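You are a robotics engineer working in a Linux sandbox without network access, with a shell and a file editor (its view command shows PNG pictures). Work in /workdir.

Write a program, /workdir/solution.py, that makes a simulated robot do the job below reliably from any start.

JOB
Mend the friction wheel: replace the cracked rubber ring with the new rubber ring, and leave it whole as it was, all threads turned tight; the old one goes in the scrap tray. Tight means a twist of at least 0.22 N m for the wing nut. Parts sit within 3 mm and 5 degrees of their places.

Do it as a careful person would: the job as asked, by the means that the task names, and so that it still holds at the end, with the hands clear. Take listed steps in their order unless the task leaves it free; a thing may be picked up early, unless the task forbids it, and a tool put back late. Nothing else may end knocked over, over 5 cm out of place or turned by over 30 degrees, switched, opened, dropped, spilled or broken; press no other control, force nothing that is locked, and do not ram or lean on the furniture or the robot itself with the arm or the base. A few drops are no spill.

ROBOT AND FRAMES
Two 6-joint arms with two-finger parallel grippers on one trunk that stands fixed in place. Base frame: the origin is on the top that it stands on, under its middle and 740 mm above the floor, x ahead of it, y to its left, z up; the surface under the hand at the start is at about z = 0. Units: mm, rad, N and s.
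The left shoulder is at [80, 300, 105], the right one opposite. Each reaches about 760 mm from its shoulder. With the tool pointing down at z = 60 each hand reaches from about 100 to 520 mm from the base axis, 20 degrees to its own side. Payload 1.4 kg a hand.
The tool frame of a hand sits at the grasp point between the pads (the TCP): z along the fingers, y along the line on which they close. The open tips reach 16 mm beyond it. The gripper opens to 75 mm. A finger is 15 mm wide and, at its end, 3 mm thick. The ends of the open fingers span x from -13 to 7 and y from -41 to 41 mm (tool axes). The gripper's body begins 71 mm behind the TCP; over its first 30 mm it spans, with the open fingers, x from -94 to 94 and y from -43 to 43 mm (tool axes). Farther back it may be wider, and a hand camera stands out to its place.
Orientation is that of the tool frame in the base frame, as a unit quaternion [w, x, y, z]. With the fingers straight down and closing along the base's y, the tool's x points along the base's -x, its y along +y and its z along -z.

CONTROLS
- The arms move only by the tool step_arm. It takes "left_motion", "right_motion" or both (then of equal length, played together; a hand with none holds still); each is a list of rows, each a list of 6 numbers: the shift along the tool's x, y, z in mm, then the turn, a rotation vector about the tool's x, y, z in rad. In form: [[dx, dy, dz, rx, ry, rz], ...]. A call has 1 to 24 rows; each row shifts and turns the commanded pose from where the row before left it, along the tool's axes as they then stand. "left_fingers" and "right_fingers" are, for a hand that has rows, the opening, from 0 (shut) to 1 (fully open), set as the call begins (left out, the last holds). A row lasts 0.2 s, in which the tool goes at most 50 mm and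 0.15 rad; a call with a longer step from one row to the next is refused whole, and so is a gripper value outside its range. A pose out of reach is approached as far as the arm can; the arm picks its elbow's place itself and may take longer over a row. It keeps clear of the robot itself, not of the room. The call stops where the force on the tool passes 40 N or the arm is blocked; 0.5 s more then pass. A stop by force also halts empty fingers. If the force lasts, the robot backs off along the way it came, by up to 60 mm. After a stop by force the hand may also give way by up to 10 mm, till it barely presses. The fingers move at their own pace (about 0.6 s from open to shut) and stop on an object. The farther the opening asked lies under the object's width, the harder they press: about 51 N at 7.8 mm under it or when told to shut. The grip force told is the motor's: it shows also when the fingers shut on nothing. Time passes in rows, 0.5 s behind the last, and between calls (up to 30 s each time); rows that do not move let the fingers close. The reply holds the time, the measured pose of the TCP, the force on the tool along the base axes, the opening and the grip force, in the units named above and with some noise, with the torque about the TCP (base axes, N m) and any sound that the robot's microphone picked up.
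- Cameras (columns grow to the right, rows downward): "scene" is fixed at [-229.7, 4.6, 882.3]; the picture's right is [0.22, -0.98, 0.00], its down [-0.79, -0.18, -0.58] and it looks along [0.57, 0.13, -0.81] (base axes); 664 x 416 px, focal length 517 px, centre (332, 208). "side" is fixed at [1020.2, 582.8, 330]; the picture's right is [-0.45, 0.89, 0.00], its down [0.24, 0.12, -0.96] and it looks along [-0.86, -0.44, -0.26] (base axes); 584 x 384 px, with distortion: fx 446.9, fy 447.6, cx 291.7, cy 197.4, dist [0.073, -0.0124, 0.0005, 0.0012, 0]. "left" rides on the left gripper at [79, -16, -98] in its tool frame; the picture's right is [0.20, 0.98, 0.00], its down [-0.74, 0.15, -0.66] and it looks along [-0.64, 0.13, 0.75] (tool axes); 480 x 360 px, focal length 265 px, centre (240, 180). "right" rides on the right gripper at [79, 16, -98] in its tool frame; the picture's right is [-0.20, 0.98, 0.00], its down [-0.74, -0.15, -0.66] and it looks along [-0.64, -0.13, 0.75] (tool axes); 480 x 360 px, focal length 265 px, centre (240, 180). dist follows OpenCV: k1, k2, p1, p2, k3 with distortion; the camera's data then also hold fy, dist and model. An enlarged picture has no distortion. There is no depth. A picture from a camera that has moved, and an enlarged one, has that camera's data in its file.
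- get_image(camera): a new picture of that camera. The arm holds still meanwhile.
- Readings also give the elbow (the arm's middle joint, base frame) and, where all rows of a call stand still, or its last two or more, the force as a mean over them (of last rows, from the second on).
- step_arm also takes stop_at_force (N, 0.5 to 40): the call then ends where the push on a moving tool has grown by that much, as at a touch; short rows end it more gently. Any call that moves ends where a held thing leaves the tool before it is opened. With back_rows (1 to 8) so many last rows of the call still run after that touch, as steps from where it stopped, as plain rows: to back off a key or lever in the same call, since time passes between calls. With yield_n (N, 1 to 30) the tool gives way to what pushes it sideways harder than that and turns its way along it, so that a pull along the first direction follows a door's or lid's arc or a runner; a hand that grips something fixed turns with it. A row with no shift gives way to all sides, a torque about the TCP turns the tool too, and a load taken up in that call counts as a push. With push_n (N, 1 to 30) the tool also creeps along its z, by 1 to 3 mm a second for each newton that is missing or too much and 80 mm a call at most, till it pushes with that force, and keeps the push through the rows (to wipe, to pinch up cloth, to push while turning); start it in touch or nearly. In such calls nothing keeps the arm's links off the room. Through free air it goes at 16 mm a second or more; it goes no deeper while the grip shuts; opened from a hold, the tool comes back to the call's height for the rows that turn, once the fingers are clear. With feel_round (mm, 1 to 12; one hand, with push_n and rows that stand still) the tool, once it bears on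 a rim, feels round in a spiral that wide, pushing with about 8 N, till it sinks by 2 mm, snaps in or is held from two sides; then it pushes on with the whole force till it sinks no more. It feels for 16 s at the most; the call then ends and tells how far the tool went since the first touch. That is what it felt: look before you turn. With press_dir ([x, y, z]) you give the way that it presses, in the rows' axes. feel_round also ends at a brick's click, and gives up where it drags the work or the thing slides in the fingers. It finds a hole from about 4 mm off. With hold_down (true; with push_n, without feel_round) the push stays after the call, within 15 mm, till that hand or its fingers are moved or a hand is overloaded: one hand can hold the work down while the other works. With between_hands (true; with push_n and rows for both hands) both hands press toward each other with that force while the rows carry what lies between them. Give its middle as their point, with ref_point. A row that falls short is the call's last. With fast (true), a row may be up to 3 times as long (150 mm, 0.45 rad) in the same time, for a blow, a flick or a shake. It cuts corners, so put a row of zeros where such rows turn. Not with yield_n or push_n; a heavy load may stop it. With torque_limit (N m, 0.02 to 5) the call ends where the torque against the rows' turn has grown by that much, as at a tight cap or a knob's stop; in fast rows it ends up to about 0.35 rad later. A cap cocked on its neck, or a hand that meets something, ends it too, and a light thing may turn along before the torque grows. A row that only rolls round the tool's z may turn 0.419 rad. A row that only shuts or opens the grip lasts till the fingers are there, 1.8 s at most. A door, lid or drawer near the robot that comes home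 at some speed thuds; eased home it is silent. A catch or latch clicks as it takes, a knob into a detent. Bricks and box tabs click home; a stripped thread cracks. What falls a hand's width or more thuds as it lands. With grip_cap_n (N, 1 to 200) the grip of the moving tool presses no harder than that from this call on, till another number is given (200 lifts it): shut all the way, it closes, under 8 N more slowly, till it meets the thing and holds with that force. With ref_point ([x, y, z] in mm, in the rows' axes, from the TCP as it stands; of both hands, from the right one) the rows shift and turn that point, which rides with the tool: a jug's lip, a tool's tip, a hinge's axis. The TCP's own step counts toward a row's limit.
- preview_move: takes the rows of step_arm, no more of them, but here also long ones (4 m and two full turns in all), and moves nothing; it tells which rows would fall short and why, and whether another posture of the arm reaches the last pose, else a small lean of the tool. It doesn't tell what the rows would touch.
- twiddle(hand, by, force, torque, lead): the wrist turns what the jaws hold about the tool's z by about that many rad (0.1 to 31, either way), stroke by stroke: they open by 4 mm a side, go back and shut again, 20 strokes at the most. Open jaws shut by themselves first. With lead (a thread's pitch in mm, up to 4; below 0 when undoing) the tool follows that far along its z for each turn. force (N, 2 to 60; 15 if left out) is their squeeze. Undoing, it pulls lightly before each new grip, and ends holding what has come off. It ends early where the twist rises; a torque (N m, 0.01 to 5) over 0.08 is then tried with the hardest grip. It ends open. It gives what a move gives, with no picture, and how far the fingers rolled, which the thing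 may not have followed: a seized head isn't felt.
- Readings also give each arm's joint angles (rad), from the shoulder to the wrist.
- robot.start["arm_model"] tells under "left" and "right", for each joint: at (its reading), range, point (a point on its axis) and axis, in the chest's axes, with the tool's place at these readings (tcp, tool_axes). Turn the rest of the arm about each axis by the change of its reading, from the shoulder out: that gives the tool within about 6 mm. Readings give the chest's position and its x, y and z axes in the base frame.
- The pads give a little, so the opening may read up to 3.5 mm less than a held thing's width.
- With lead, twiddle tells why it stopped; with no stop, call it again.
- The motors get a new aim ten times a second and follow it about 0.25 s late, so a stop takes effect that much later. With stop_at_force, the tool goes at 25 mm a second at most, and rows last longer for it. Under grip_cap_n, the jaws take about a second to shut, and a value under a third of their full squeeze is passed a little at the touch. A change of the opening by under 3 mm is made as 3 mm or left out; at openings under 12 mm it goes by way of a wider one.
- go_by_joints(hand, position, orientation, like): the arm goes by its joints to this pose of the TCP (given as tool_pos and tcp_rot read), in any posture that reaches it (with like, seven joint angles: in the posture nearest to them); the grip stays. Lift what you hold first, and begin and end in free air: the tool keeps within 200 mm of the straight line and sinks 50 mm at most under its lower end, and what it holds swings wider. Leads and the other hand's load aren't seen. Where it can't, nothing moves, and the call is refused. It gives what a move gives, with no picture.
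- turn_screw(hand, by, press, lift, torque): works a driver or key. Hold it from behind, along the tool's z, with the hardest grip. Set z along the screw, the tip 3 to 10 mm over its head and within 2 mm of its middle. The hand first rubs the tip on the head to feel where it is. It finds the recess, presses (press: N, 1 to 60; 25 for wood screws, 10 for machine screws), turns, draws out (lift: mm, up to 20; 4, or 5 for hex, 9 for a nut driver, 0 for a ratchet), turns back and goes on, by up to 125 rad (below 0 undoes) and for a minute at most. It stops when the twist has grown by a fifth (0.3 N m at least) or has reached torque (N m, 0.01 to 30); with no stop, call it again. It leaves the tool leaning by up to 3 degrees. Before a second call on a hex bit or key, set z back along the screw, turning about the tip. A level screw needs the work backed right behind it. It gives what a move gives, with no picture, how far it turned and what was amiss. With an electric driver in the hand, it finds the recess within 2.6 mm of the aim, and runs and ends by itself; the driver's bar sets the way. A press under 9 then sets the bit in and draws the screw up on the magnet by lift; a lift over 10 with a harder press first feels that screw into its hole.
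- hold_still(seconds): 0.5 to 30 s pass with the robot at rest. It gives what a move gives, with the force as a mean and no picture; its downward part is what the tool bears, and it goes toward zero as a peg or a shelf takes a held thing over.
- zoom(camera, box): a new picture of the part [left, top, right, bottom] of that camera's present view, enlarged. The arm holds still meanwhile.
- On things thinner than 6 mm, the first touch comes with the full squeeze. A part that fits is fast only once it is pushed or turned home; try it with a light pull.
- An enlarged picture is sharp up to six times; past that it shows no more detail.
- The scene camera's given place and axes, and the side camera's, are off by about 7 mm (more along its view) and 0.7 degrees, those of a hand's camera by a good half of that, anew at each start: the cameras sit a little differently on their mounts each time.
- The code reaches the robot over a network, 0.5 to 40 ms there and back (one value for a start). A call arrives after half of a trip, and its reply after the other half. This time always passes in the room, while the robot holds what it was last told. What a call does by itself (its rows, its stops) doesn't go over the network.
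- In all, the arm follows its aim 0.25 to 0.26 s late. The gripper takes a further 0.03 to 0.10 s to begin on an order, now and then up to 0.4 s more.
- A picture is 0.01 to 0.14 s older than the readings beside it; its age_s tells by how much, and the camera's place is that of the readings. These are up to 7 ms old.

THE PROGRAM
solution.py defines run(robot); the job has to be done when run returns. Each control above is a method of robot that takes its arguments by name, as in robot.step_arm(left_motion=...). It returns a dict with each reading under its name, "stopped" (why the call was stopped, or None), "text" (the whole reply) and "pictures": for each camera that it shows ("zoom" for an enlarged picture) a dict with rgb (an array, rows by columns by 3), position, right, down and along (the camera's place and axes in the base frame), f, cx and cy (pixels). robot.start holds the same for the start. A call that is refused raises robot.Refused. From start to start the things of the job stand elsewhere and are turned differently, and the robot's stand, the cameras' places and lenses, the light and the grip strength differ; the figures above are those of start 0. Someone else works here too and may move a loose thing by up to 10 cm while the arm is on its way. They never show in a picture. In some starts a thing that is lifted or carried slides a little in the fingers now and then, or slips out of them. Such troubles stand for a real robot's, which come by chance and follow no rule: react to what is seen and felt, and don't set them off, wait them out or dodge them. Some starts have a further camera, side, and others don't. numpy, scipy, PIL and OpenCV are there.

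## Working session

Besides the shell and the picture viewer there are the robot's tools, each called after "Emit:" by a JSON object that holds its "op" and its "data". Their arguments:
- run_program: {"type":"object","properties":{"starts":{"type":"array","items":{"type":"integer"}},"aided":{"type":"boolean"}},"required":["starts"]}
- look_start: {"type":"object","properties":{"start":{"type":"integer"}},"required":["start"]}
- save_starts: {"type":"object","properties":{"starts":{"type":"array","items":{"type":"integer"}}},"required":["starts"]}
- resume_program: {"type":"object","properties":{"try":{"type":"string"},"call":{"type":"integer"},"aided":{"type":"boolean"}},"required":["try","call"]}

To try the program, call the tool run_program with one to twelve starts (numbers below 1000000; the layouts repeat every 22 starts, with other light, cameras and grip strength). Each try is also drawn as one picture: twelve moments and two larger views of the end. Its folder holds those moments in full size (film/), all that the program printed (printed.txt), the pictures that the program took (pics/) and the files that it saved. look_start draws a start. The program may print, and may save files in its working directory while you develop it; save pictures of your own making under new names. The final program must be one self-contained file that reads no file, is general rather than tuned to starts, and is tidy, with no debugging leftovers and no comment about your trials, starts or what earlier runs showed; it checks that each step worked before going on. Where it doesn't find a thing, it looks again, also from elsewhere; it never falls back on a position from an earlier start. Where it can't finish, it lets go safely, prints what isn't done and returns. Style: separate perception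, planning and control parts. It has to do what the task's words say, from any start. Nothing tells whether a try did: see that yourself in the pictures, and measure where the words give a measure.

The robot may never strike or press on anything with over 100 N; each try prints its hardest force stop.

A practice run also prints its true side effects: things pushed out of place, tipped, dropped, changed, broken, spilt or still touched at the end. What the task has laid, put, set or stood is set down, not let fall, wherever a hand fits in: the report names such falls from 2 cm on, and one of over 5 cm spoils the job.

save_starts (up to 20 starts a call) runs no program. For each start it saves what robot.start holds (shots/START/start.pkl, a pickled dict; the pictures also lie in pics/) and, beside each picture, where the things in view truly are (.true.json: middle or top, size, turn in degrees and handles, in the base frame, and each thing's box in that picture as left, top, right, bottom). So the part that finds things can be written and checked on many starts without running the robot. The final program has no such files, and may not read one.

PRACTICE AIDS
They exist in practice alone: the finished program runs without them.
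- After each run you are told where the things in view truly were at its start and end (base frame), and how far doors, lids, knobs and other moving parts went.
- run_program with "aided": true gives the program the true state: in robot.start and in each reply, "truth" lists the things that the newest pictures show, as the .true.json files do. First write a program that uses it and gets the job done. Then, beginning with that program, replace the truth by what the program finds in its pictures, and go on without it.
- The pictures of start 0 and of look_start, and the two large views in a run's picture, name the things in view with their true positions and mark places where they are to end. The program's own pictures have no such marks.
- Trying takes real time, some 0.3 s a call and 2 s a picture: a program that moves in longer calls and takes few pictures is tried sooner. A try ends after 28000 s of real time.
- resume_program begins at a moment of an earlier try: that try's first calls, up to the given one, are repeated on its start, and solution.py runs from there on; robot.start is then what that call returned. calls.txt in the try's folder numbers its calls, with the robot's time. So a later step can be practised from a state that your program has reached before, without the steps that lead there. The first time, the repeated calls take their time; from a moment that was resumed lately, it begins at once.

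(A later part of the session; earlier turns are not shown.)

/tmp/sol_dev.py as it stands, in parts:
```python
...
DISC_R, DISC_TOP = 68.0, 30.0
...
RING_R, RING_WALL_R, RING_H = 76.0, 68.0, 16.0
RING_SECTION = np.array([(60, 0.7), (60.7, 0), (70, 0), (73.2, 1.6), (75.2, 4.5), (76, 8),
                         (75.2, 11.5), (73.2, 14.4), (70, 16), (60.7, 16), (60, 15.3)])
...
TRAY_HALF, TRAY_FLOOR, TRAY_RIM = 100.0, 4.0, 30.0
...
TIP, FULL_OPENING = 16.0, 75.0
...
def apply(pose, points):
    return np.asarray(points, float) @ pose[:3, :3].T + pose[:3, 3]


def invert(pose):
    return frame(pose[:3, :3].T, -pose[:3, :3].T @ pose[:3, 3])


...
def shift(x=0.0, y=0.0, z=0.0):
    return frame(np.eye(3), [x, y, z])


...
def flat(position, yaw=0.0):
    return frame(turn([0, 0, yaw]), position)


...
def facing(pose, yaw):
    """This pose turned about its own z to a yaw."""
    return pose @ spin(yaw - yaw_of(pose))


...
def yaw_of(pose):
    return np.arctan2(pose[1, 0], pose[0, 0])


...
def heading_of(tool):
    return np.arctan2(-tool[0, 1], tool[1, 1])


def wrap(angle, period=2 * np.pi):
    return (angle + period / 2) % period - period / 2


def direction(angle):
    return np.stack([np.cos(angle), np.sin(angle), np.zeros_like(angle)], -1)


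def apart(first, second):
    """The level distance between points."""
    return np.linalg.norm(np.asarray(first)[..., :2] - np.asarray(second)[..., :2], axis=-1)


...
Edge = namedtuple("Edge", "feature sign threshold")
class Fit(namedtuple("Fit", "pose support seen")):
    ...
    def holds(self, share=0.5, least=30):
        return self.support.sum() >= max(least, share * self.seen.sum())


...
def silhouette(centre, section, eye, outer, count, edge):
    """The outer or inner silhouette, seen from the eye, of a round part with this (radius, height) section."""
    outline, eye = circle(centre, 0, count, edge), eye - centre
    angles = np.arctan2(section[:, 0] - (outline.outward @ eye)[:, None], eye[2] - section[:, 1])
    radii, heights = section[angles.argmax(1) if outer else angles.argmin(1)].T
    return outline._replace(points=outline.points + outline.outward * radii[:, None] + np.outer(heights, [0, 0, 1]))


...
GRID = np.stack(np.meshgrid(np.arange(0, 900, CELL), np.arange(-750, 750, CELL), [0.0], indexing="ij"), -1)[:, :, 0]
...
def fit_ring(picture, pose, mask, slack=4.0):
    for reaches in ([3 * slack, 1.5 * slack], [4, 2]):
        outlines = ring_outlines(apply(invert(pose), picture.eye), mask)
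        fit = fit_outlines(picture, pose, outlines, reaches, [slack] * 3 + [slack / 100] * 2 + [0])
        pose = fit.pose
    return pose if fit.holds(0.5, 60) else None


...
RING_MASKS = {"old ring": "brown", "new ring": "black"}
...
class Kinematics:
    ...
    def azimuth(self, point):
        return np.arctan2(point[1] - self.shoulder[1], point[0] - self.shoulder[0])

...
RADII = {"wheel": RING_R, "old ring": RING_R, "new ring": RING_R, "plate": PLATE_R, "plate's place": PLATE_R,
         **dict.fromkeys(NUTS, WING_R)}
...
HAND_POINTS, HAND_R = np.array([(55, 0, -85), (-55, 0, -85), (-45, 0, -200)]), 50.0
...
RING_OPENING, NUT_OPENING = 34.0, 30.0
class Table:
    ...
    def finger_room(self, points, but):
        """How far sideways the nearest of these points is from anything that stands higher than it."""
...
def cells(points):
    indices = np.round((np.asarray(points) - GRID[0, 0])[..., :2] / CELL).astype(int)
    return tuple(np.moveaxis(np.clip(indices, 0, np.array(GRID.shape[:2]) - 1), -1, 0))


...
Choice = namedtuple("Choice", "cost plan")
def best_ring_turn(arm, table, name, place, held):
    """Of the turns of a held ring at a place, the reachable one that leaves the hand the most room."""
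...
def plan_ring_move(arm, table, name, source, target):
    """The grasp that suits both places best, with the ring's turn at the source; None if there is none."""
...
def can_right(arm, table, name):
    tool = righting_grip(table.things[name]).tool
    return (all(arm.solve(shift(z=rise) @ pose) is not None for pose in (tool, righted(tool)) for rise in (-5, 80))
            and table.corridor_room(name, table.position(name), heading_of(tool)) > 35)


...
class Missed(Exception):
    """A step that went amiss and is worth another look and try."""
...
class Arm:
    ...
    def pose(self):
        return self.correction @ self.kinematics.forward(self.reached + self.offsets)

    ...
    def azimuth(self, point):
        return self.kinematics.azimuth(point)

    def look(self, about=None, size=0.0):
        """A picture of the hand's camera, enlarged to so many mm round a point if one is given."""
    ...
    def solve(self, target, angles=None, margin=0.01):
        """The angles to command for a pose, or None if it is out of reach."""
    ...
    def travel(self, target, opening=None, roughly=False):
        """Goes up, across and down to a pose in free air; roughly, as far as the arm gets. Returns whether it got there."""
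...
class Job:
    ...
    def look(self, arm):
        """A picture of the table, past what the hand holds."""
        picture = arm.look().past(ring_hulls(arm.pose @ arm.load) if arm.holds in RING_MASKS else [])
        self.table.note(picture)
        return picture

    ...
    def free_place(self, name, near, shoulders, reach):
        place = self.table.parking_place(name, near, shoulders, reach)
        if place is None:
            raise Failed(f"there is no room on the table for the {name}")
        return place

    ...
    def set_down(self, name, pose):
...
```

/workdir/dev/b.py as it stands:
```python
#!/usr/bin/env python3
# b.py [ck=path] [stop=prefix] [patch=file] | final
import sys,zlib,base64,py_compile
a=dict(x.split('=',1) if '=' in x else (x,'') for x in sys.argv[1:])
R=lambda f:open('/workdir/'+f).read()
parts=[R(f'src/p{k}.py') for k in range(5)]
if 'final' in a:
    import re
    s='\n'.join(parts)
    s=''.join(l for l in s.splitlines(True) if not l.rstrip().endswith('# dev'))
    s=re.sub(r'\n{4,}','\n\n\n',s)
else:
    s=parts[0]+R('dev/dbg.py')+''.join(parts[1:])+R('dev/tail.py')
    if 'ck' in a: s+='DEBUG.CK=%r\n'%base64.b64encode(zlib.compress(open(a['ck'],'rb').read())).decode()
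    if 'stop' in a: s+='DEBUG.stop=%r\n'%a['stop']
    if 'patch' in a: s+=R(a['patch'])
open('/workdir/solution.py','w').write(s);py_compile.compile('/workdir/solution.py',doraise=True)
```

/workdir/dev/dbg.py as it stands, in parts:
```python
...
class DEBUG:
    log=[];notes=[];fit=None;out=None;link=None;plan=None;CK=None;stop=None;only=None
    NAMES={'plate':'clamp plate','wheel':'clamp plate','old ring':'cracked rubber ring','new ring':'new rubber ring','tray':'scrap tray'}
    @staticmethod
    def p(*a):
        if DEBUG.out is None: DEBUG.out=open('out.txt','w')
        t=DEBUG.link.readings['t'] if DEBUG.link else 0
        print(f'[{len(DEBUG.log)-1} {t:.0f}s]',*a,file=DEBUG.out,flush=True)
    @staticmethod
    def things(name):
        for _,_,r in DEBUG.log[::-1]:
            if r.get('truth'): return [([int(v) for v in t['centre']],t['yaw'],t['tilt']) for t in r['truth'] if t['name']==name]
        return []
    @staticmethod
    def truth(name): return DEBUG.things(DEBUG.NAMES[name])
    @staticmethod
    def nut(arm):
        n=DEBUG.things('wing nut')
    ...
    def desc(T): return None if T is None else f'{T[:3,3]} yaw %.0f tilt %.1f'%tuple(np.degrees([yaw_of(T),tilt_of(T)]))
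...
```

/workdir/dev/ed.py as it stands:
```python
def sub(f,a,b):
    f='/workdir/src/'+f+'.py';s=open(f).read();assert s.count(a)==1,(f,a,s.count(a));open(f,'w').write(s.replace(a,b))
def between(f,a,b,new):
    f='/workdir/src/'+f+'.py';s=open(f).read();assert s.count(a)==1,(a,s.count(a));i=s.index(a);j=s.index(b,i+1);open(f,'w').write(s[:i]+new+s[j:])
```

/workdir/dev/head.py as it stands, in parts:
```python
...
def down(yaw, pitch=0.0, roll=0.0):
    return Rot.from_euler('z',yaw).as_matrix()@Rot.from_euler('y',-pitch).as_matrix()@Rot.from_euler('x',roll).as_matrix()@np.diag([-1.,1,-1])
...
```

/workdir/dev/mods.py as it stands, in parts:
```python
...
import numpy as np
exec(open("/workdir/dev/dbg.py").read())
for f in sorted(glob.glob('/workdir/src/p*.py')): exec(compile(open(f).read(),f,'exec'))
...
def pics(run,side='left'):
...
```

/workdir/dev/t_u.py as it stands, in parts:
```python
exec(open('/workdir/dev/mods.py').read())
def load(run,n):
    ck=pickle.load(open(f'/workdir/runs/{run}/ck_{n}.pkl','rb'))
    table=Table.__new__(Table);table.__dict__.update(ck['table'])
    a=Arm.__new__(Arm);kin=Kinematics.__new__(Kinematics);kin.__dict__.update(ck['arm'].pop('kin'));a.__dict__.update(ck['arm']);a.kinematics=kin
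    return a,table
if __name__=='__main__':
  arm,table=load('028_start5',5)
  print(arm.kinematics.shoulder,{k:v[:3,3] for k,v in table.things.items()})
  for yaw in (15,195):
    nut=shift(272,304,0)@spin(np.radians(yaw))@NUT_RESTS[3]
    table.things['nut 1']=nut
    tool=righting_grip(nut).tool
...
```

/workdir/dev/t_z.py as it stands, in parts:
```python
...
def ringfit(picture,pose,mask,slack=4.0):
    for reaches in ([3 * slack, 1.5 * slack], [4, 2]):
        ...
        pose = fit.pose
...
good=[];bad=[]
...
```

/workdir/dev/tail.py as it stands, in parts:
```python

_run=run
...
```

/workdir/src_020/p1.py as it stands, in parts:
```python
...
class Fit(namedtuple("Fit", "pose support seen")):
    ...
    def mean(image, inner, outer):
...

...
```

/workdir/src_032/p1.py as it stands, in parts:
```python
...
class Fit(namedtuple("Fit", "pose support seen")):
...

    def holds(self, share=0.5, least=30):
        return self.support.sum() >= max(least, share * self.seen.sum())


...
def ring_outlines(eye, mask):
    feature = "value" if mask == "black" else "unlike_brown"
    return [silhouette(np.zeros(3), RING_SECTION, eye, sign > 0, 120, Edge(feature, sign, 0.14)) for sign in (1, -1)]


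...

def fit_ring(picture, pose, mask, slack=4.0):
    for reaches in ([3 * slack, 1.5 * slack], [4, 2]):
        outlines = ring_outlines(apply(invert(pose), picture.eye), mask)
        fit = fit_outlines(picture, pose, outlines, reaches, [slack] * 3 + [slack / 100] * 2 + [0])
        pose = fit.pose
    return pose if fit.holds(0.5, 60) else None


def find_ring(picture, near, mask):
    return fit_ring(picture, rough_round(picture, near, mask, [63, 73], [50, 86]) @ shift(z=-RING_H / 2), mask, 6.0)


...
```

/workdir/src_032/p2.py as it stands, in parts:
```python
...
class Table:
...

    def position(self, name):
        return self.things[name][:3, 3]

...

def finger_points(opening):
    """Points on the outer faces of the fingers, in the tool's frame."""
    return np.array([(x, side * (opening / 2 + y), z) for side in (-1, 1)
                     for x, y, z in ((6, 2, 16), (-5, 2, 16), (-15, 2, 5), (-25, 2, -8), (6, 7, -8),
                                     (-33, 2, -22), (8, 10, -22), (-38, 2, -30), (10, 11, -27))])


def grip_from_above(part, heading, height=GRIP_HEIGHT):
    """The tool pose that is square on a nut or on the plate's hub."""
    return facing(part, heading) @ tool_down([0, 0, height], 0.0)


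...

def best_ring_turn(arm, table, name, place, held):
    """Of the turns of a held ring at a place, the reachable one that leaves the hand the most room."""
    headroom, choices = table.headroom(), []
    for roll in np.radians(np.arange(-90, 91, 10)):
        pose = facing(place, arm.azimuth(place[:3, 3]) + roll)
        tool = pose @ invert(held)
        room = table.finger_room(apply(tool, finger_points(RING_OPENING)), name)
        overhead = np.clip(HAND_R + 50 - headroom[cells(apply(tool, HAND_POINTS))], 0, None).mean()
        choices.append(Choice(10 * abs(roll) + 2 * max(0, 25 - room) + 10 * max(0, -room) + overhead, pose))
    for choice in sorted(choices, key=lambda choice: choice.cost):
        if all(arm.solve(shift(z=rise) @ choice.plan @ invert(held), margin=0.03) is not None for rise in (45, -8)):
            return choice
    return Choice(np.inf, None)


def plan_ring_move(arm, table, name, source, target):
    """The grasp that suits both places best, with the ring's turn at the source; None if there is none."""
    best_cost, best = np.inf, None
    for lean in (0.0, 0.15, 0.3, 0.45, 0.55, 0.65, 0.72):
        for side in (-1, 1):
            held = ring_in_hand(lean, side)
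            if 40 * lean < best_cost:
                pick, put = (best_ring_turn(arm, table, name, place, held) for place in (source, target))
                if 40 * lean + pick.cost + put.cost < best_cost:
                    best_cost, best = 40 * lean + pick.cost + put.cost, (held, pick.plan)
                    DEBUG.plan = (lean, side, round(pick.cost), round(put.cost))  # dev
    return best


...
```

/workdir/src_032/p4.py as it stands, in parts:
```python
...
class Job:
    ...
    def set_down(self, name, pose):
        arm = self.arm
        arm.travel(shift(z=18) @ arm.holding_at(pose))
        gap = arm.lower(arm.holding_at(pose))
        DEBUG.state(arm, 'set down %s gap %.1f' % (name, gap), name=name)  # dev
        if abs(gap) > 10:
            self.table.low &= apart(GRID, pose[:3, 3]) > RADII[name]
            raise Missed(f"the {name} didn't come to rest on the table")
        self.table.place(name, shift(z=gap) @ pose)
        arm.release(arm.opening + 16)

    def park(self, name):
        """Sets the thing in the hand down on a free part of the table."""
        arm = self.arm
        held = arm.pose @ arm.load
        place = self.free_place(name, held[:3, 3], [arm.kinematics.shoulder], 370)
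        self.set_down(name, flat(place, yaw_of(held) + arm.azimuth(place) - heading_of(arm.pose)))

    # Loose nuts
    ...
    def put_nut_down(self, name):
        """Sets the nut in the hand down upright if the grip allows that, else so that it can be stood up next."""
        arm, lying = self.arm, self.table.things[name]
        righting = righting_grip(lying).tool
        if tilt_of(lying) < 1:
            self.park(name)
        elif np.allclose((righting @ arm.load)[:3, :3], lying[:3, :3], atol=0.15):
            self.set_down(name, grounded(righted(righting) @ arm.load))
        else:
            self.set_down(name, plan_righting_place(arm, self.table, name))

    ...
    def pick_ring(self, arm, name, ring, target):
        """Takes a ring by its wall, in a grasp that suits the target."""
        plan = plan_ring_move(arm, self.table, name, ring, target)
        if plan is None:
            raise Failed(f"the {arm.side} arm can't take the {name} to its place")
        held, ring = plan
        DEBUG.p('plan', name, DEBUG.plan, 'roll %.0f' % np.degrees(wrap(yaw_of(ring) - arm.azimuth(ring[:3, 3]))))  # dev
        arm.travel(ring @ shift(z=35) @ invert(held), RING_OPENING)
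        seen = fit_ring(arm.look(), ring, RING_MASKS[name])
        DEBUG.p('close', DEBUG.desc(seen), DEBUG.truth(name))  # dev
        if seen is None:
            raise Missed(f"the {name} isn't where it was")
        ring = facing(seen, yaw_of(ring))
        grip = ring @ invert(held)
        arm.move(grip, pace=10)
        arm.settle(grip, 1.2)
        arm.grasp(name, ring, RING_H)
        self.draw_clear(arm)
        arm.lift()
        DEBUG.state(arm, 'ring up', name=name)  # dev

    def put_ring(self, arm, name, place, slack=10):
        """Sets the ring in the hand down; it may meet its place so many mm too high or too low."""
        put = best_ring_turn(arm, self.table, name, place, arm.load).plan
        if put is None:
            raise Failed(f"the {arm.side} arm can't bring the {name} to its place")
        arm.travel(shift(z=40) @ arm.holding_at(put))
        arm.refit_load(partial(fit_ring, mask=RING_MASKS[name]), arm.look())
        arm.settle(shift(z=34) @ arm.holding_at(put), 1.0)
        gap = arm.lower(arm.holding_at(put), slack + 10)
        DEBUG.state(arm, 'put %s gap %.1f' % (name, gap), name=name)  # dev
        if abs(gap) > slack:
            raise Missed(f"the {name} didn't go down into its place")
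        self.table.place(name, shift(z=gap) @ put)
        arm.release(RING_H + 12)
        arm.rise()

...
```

View /workdir/dev/a.png

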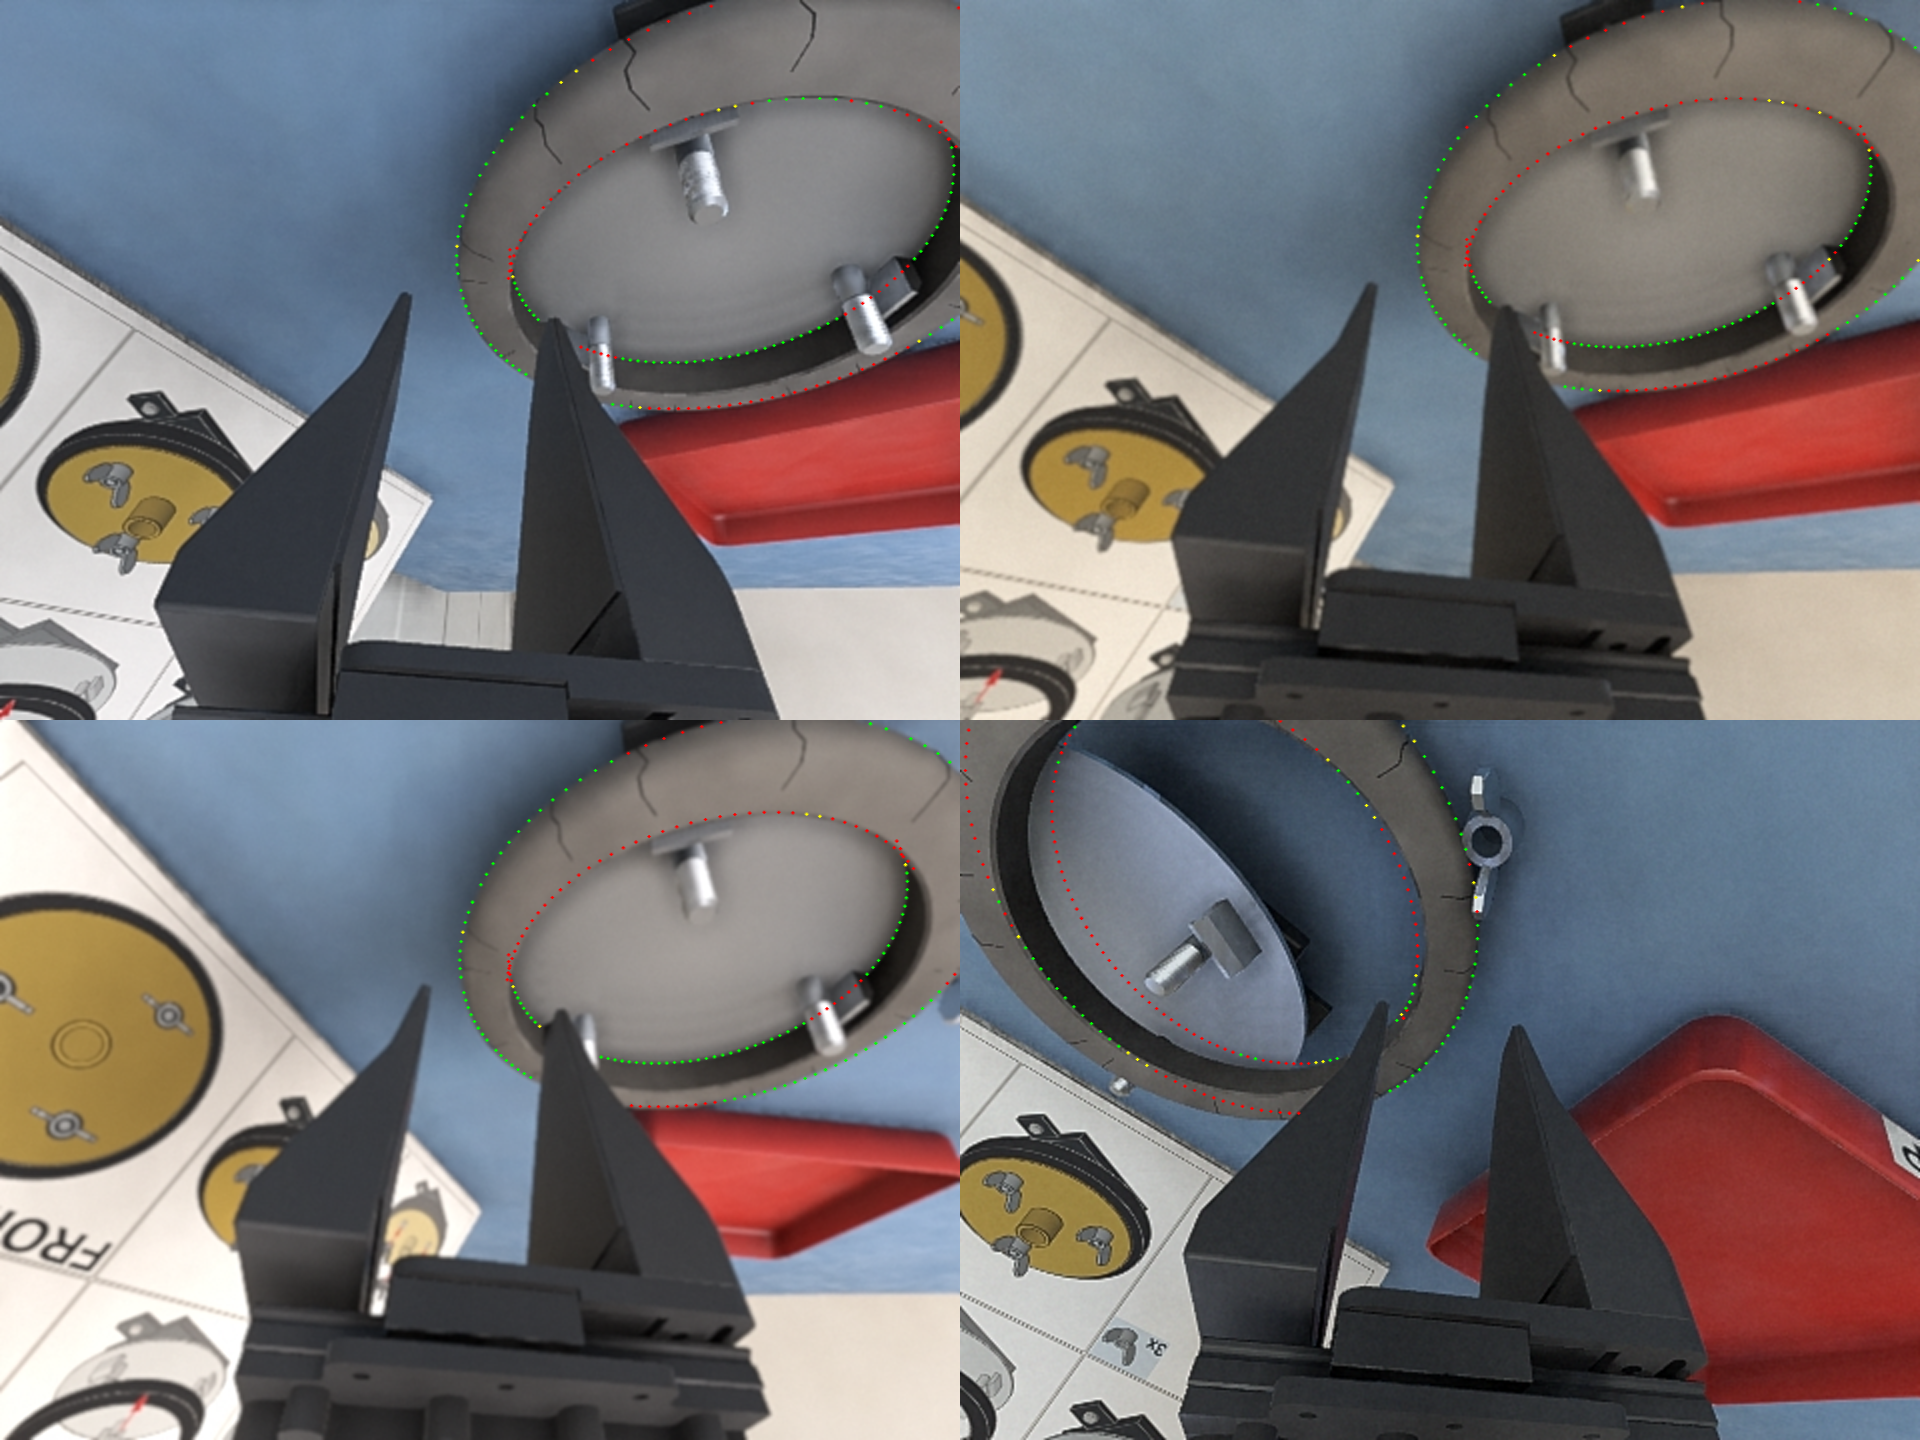

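```bash
cd /workdir && cat > dev/t_z3.py <<'E'
exec(open('/workdir/dev/t_z.py').read().split('rng=')[0])
cases=[]
for run in sorted(glob.glob('runs/03[012]_start*'))+sorted(glob.glob('runs/024_start*')):
    run=run[5:];txt=open(f'runs/{run}/out.txt').read()
    P={p.index:p for p in pics(run)}
    step=None;last=None
    for l in txt.split('\n'):
        m=re.match(r'\[(\d+) \d+s\] locate (old ring|new ring) \S+ \[(.*?)\] yaw \S+ tilt (\S+)',l)
        if m: last=(m[2],np.array(m[3].split(),float),float(m[4]))
        m=re.match(r'\[(\d+) \d+s\] plan (old ring|new ring)',l)
        if m: step=last
        m=re.match(r'\[(\d+) \d+s\] close',l)
        if m and step:
            if step[0]=='old ring' and step[2]<4: cases.append((run,P[int(m[1])],step[1]))
            step=None
for thr in (0.14,0.1,0.07,0.05):
    def ring_outlines(eye, mask):
        return [silhouette(np.zeros(3), RING_SECTION, eye, sign > 0, 120, Edge("unlike_brown", sign, thr)) for sign in (1, -1)]
    rng=np.random.default_rng(0);good=[];bad=[];dev=[]
    for run,p,pos in cases:
        f,o=ringfit(p,flat(pos),'brown');good.append(f.support.sum()/f.seen.sum());dev.append(f.pose[:3,3]-pos)
        for k in range(12):
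            g,_=ringfit(p,flat(pos+rng.uniform(8,60)*direction(rng.uniform(0,7))),'brown')
            if np.linalg.norm(g.pose[:3,3]-f.pose[:3,3])>5: bad.append(g.support.sum()/max(1,g.seen.sum()))
    print(thr,len(good),np.sort(good)[:14],'\n   ',len(bad),np.sort(bad)[::-1][:10],np.std(dev,0))
E
python dev/t_z3.py
```

```text
0.14 55 [0.45 0.46 0.47 0.48 0.48 0.49 0.5  0.5  0.58 0.59 0.6  0.6  0.62 0.62] 
    570 [0.5  0.49 0.48 0.45 0.45 0.41 0.41 0.41 0.4  0.4 ] [0.97 1.08 0.68]
0.1 55 [0.5  0.5  0.51 0.51 0.52 0.53 0.54 0.54 0.57 0.62 0.63 0.64 0.64 0.66] 
    573 [0.57 0.51 0.5  0.49 0.46 0.45 0.45 0.44 0.44 0.42] [0.99 1.06 0.68]
0.07 55 [0.52 0.53 0.53 0.55 0.55 0.55 0.56 0.56 0.59 0.65 0.65 0.65 0.66 0.7 ] 
    584 [0.51 0.5  0.49 0.46 0.45 0.45 0.43 0.43 0.43 0.43] [0.99 1.05 0.68]
0.05 55 [0.53 0.53 0.54 0.55 0.55 0.57 0.57 0.57 0.61 0.65 0.65 0.66 0.67 0.7 ] 
    589 [0.5  0.5  0.5  0.47 0.45 0.45 0.45 0.43 0.43 0.43] [0.99 1.04 0.68]
```

```bash
cd /workdir && python - <<'E'
exec(open('dev/ed.py').read())
sub('p1','''    feature = "value" if mask == "black" else "unlike_brown"
    return [silhouette(np.zeros(3), RING_SECTION, eye, sign > 0, 120, Edge(feature, sign, 0.14)) for sign in (1, -1)]''',
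'''    feature, threshold = ("value", 0.14) if mask == "black" else ("unlike_brown", 0.07)
    return [silhouette(np.zeros(3), RING_SECTION, eye, sign > 0, 120, Edge(feature, sign, threshold)) for sign in (1, -1)]''')
sub('p1','def fit_ring(picture, pose, mask, slack=4.0):','def fit_ring(picture, pose, mask, slack=4.0, share=0.4):')
sub('p1','return pose if fit.holds(0.5, 60) else None','return pose if fit.holds(share, 50) else None')
sub('p1','@ shift(z=-RING_H / 2), mask, 6.0)','@ shift(z=-RING_H / 2), mask, 6.0, 0.5)')
sub('p1','''    def holds(self, share=0.5, least=30):
''','''    def holds(self, share=0.5, least=30):
        DEBUG.margin(self, share, least)  # dev
''')
between('p2','def finger_points(opening):','def grip_from_above','''def finger_points(opening):
    """Points on the outer faces of the fingers, in the tool's frame; the edges far from the camera slope far out."""
    near = [(6, 2, TIP), (6, 7, -8), (8, 10, -22), (10, 11, -27)]
    far = [(-5 - 1.1 * back, 2 + 0.13 * back, TIP - back) for back in range(0, 81, 8)]
    return np.array([(x, side * (opening / 2 + y), z) for side in (-1, 1) for x, y, z in near + far])


''')
between('p2','def best_ring_turn(','def plan_ring_move','''def best_turn(arm, table, name, place, held, opening):
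    """Of the turns of a held thing at a place, the reachable one that leaves the hand the most room."""
    headroom, choices = table.headroom(), []
    for roll in np.radians(np.arange(-90, 91, 10)):
        pose = facing(place, arm.azimuth(place[:3, 3]) + roll - heading_of(invert(held)))
        tool = pose @ invert(held)
        room = table.finger_room(apply(tool, finger_points(opening)), name)
        overhead = np.clip(HAND_R + 50 - headroom[cells(apply(tool, HAND_POINTS))], 0, None).mean()
        choices.append(Choice(10 * abs(roll) + 2 * max(0, 25 - room) + 10 * max(0, -room) + overhead, pose))
    for choice in sorted(choices, key=lambda choice: choice.cost):
        if all(arm.solve(shift(z=rise) @ choice.plan @ invert(held), margin=0.03) is not None for rise in (45, -8)):
            return choice
    return Choice(np.inf, None)


''')
sub('p2','best_ring_turn(arm, table, name, place, held) for','best_turn(arm, table, name, place, held, RING_OPENING) for')
sub('p4','best_ring_turn(arm, self.table, name, place, arm.load).plan','best_turn(arm, self.table, name, place, arm.load, RING_OPENING).plan')
sub('p2','''    def position(self, name):''','''    def shun(self, name, point):
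        """Keeps a thing away from a point where it can't be set down."""
        self.low &= apart(GRID, point) > max(RADII[name], 30)

    def position(self, name):''')
sub('p4','self.table.low &= apart(GRID, pose[:3, 3]) > RADII[name]','self.table.shun(name, pose[:3, 3])')
sub('p4','''        held = arm.pose @ arm.load
        place = self.free_place(name, held[:3, 3], [arm.kinematics.shoulder], 370)
        self.set_down(name, flat(place, yaw_of(held) + arm.azimuth(place) - heading_of(arm.pose)))
''','''        place = self.free_place(name, (arm.pose @ arm.load)[:3, 3], [arm.kinematics.shoulder], 370)
        pose = best_turn(arm, self.table, name, flat(place), arm.load, arm.opening + 16).plan
        if pose is None:
            self.table.shun(name, place)
            raise Missed(f"the arm can't set the {name} down")
        self.set_down(name, pose)
''')
sub('p4','lying[:3, :3], atol=0.15):','lying[:3, :3], atol=0.15) and can_right(arm, self.table, name):')
sub('p4','''        arm.travel(ring @ shift(z=35) @ invert(held), RING_OPENING)
        seen = fit_ring(arm.look(), ring, RING_MASKS[name])
        DEBUG.p('close', DEBUG.desc(seen), DEBUG.truth(name))  # dev
        if seen is None:
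            raise''','''        for height in (35, 75):
            arm.travel(ring @ shift(z=height) @ invert(held), RING_OPENING)
            seen = fit_ring(arm.look(), ring, RING_MASKS[name])
            DEBUG.p('close', DEBUG.desc(seen), DEBUG.truth(name))  # dev
            if seen is not None:
                break
        else:
            raise''')
s=open('dev/dbg.py').read()
s=s.replace("    @staticmethod\n    def extra():","""    @staticmethod
    def margin(fit,share,least):
        if DEBUG.link:
            names=[f.name for f in _tb.extract_stack()[-6:-2]]
            DEBUG.p('  ~holds','>'.join(names[-3:]),'%.2f'%(fit.support.sum()/max(least,share*fit.seen.sum())),fit.support,fit.seen)
    @staticmethod
    def extra():""")
open('dev/dbg.py','w').write(s)
E
cat > dev/t_p.py <<'E'
exec(open('/workdir/dev/t_u.py').read().split("if __name__")[0])
import re
new_fp=finger_points
def old_fp(opening):
    return np.array([(x, side * (opening / 2 + y), z) for side in (-1, 1)
                     for x, y, z in ((6, 2, 16), (-5, 2, 16), (-15, 2, 5), (-25, 2, -8), (6, 7, -8),
                                     (-33, 2, -22), (8, 10, -22), (-38, 2, -30), (10, 11, -27))])
seen=set()
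for run in sorted(glob.glob('runs/03[01]_start*')):
    run=run[5:];lay=int(run.split('start')[1])%22
    if lay in seen: continue
    seen.add(lay);out=[]
    for n,name,tg in ((10,'old ring','tray'),(9,'new ring','wheel')):
        arm,table=load(run,n)
        target=table.things[tg]@shift(z=TRAY_FLOOR if tg=='tray' else DISC_TOP)
        for finger_points in (old_fp,new_fp):
            held,ring=plan_ring_move(arm,table,name,table.things[name],target)
            put=best_turn(arm,table,name,target,held,RING_OPENING).plan
            rooms=[table.finger_room(apply(p@invert(held),new_fp(34)),name) for p in (ring,put)]
            out.append('l%.2f s%d r%4.0f %4.0f room %3.0f %3.0f'%(*DEBUG.plan[:2],*[np.degrees(wrap(yaw_of(p)-arm.azimuth(p[:3,3]))) for p in (ring,put)],*rooms))
    print(lay,' | '.join(out))
E
grep "=====" runs/030_start52/out.txt; python dev/t_p.py
```

```text
[0 0s] ===== find the wheel (ck 18)
[18 24s] ===== find the tray (ck 17)
[28 39s] ===== find the new ring (ck 16)
[30 41s] ===== find room for the clamp plate (ck 15)
[30 41s] ===== take off nut 1 (ck 14)
[79 160s] ===== take off nut 2 (ck 13)
[129 279s] ===== take off nut 3 (ck 12)
[179 405s] ===== take off the clamp plate (ck 11)
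[205 433s] ===== lay the cracked ring in the scrap tray (ck 10)
[246 482s] ===== seat the new ring (ck 9)
[280 518s] ===== put the clamp plate back (ck 8)
[304 544s] ===== screw nut 1 back on (ck 7)
[365 685s] ===== screw nut 2 back on (ck 6)
[427 821s] ===== screw nut 3 back on (ck 5)
[503 979s] ===== check that nut 1 is tight (ck 4)
[518 997s] ===== check that nut 2 is tight (ck 3)
[542 1027s] ===== check that nut 3 is tight (ck 2)
[555 1043s] ===== check the mended wheel (ck 1)
8 l0.55 s1 r -30   10 room  22  18 | l0.55 s1 r -30   10 room  22  18 | l0.00 s-1 r   0   20 room 165  25 | l0.00 s-1 r   0   20 room 165  25
9 l0.72 s-1 r  40   -0 room  22  15 | l0.72 s1 r -30   -0 room  22  16 | l0.15 s1 r  -0  -20 room  81  26 | l0.15 s1 r  -0  -20 room  81  26
10 l0.45 s1 r -40   10 room  23  23 | l0.45 s1 r -40   10 room  23  23 | l0.00 s1 r   0  -30 room 101  22 | l0.00 s1 r   0  -20 room 101  22
11 l0.00 s1 r -10   70 room  26  12 | l0.00 s1 r -10   80 room  26  18 | l0.00 s1 r   0  -10 room  35  26 | l0.00 s1 r   0  -10 room  35  26
12 l0.15 s-1 r  20  -70 room  25  20 | l0.15 s-1 r  20  -70 room  25  20 | l0.00 s1 r   0  -30 room  67  23 | l0.00 s1 r   0  -30 room  67  23
13 l0.15 s1 r -10   -0 room  24  20 | l0.15 s1 r -10   -0 room  24  20 | l0.00 s1 r  -0  -10 room  31  23 | l0.00 s1 r  -0  -10 room  31  23
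14 l0.00 s1 r   0   90 room  24  18 | l0.45 s1 r -10   -0 room  25  23 | l0.00 s1 r   0    0 room  77  24 | l0.00 s1 r   0    0 room  77  24
15 l0.30 s1 r -20   -0 room  24  19 | l0.30 s1 r -20   10 room  24  20 | l0.00 s1 r   0  -10 room  38  25 | l0.00 s1 r   0  -10 room  38  25
16 l0.00 s1 r -20   90 room  25  15 | l0.45 s1 r -30   -0 room  23  24 | l0.00 s1 r   0  -20 room  54  25 | l0.00 s1 r   0  -20 room  54  25
17 l0.30 s-1 r  40   -0 room  23  24 | l0.30 s-1 r  40   -0 room  23  24 | l0.15 s1 r  -0  -20 room  86  24 | l0.15 s1 r  -0  -20 room  86  24
18 l0.15 s1 r -10   30 room  24  22 | l0.15 s1 r -10   30 room  24  22 | l0.00 s1 r   0  -10 room  92  23 | l0.00 s1 r   0  -10 room  92  23
19 l0.30 s1 r -20   10 room  23  24 | l0.30 s1 r -20   10 room  23  24 | l0.00 s1 r   0  -10 room  86  24 | l0.00 s1 r   0  -10 room  86  24
21 l0.00 s1 r  20   40 room  22  14 | l0.15 s1 r  20   40 room  23  22 | l0.15 s1 r  30   20 room 156  23 | l0.15 s1 r  30   20 room 156  23
20 l0.00 s1 r -10   50 room  24  12 | l0.15 s1 r -10   50 room  25  19 | l0.00 s1 r   0  -10 room  49  24 | l0.00 s1 r   0  -10 room  49  24
0 l0.00 s1 r   0  -10 room  24  17 | l0.15 s1 r   0  -10 room  25  22 | l0.00 s1 r   0    0 room  63  24 | l0.00 s1 r   0    0 room  63  24
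1 l0.00 s1 r -20   50 room  23  19 | l0.15 s1 r -20   50 room  24  21 | l0.00 s1 r   0  -20 room  41  23 | l0.00 s1 r   0  -20 room  41  23
2 l0.00 s-1 r  40  -30 room  25  15 | l0.15 s1 r   0  -20 room  26  20 | l0.00 s1 r  10    0 room  82  25 | l0.00 s1 r  10    0 room  82  25
3 l0.15 s1 r -20   70 room  25  21 | l0.15 s1 r -20   70 room  25  21 | l0.00 s1 r   0  -20 room  37  25 | l0.00 s1 r   0  -20 room  37  25
4 l0.65 s-1 r  30  -20 room  22  15 | l0.65 s-1 r  30  -30 room  22  15 | l0.15 s1 r   0  -20 room  51  25 | l0.15 s1 r   0  -20 room  51  25
5 l0.30 s-1 r  30  -40 room  23  24 | l0.30 s-1 r  30  -40 room  23  24 | l0.00 s1 r   0  -30 room  46  23 | l0.00 s1 r   0  -30 room  46  23
6 l0.30 s-1 r  30  -40 room  25  24 | l0.30 s-1 r  30  -40 room  25  24 | l0.15 s1 r   0  -20 room  62  26 | l0.15 s1 r   0  -20 room  62  26
7 l0.30 s1 r -20   10 room  22  22 | l0.30 s1 r -20   10 room  22  22 | l0.00 s1 r -10  -10 room  27  22 | l0.00 s1 r -10  -10 room  27  22
```

```bash
cd /workdir && python dev/b.py && python -c "import ast;ast.parse(open('solution.py').read())" && cat dev/rep.sh
```

```text
for d in runs/$1_start*; do echo "== $d T: $(grep 'tight at' $d/out.txt | sed -E 's/.* T ([-0-9.]+) .*/\1/' | tr '\n' ' ') printed: $(wc -c < $d/printed.txt)"; grep -E "MISSED|FAILED|CRASH|SLIP|TEXT" $d/out.txt | grep -v "stops so far: ., the hardest at 4. N'\]" | cut -c1-190 | head -8; done
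```

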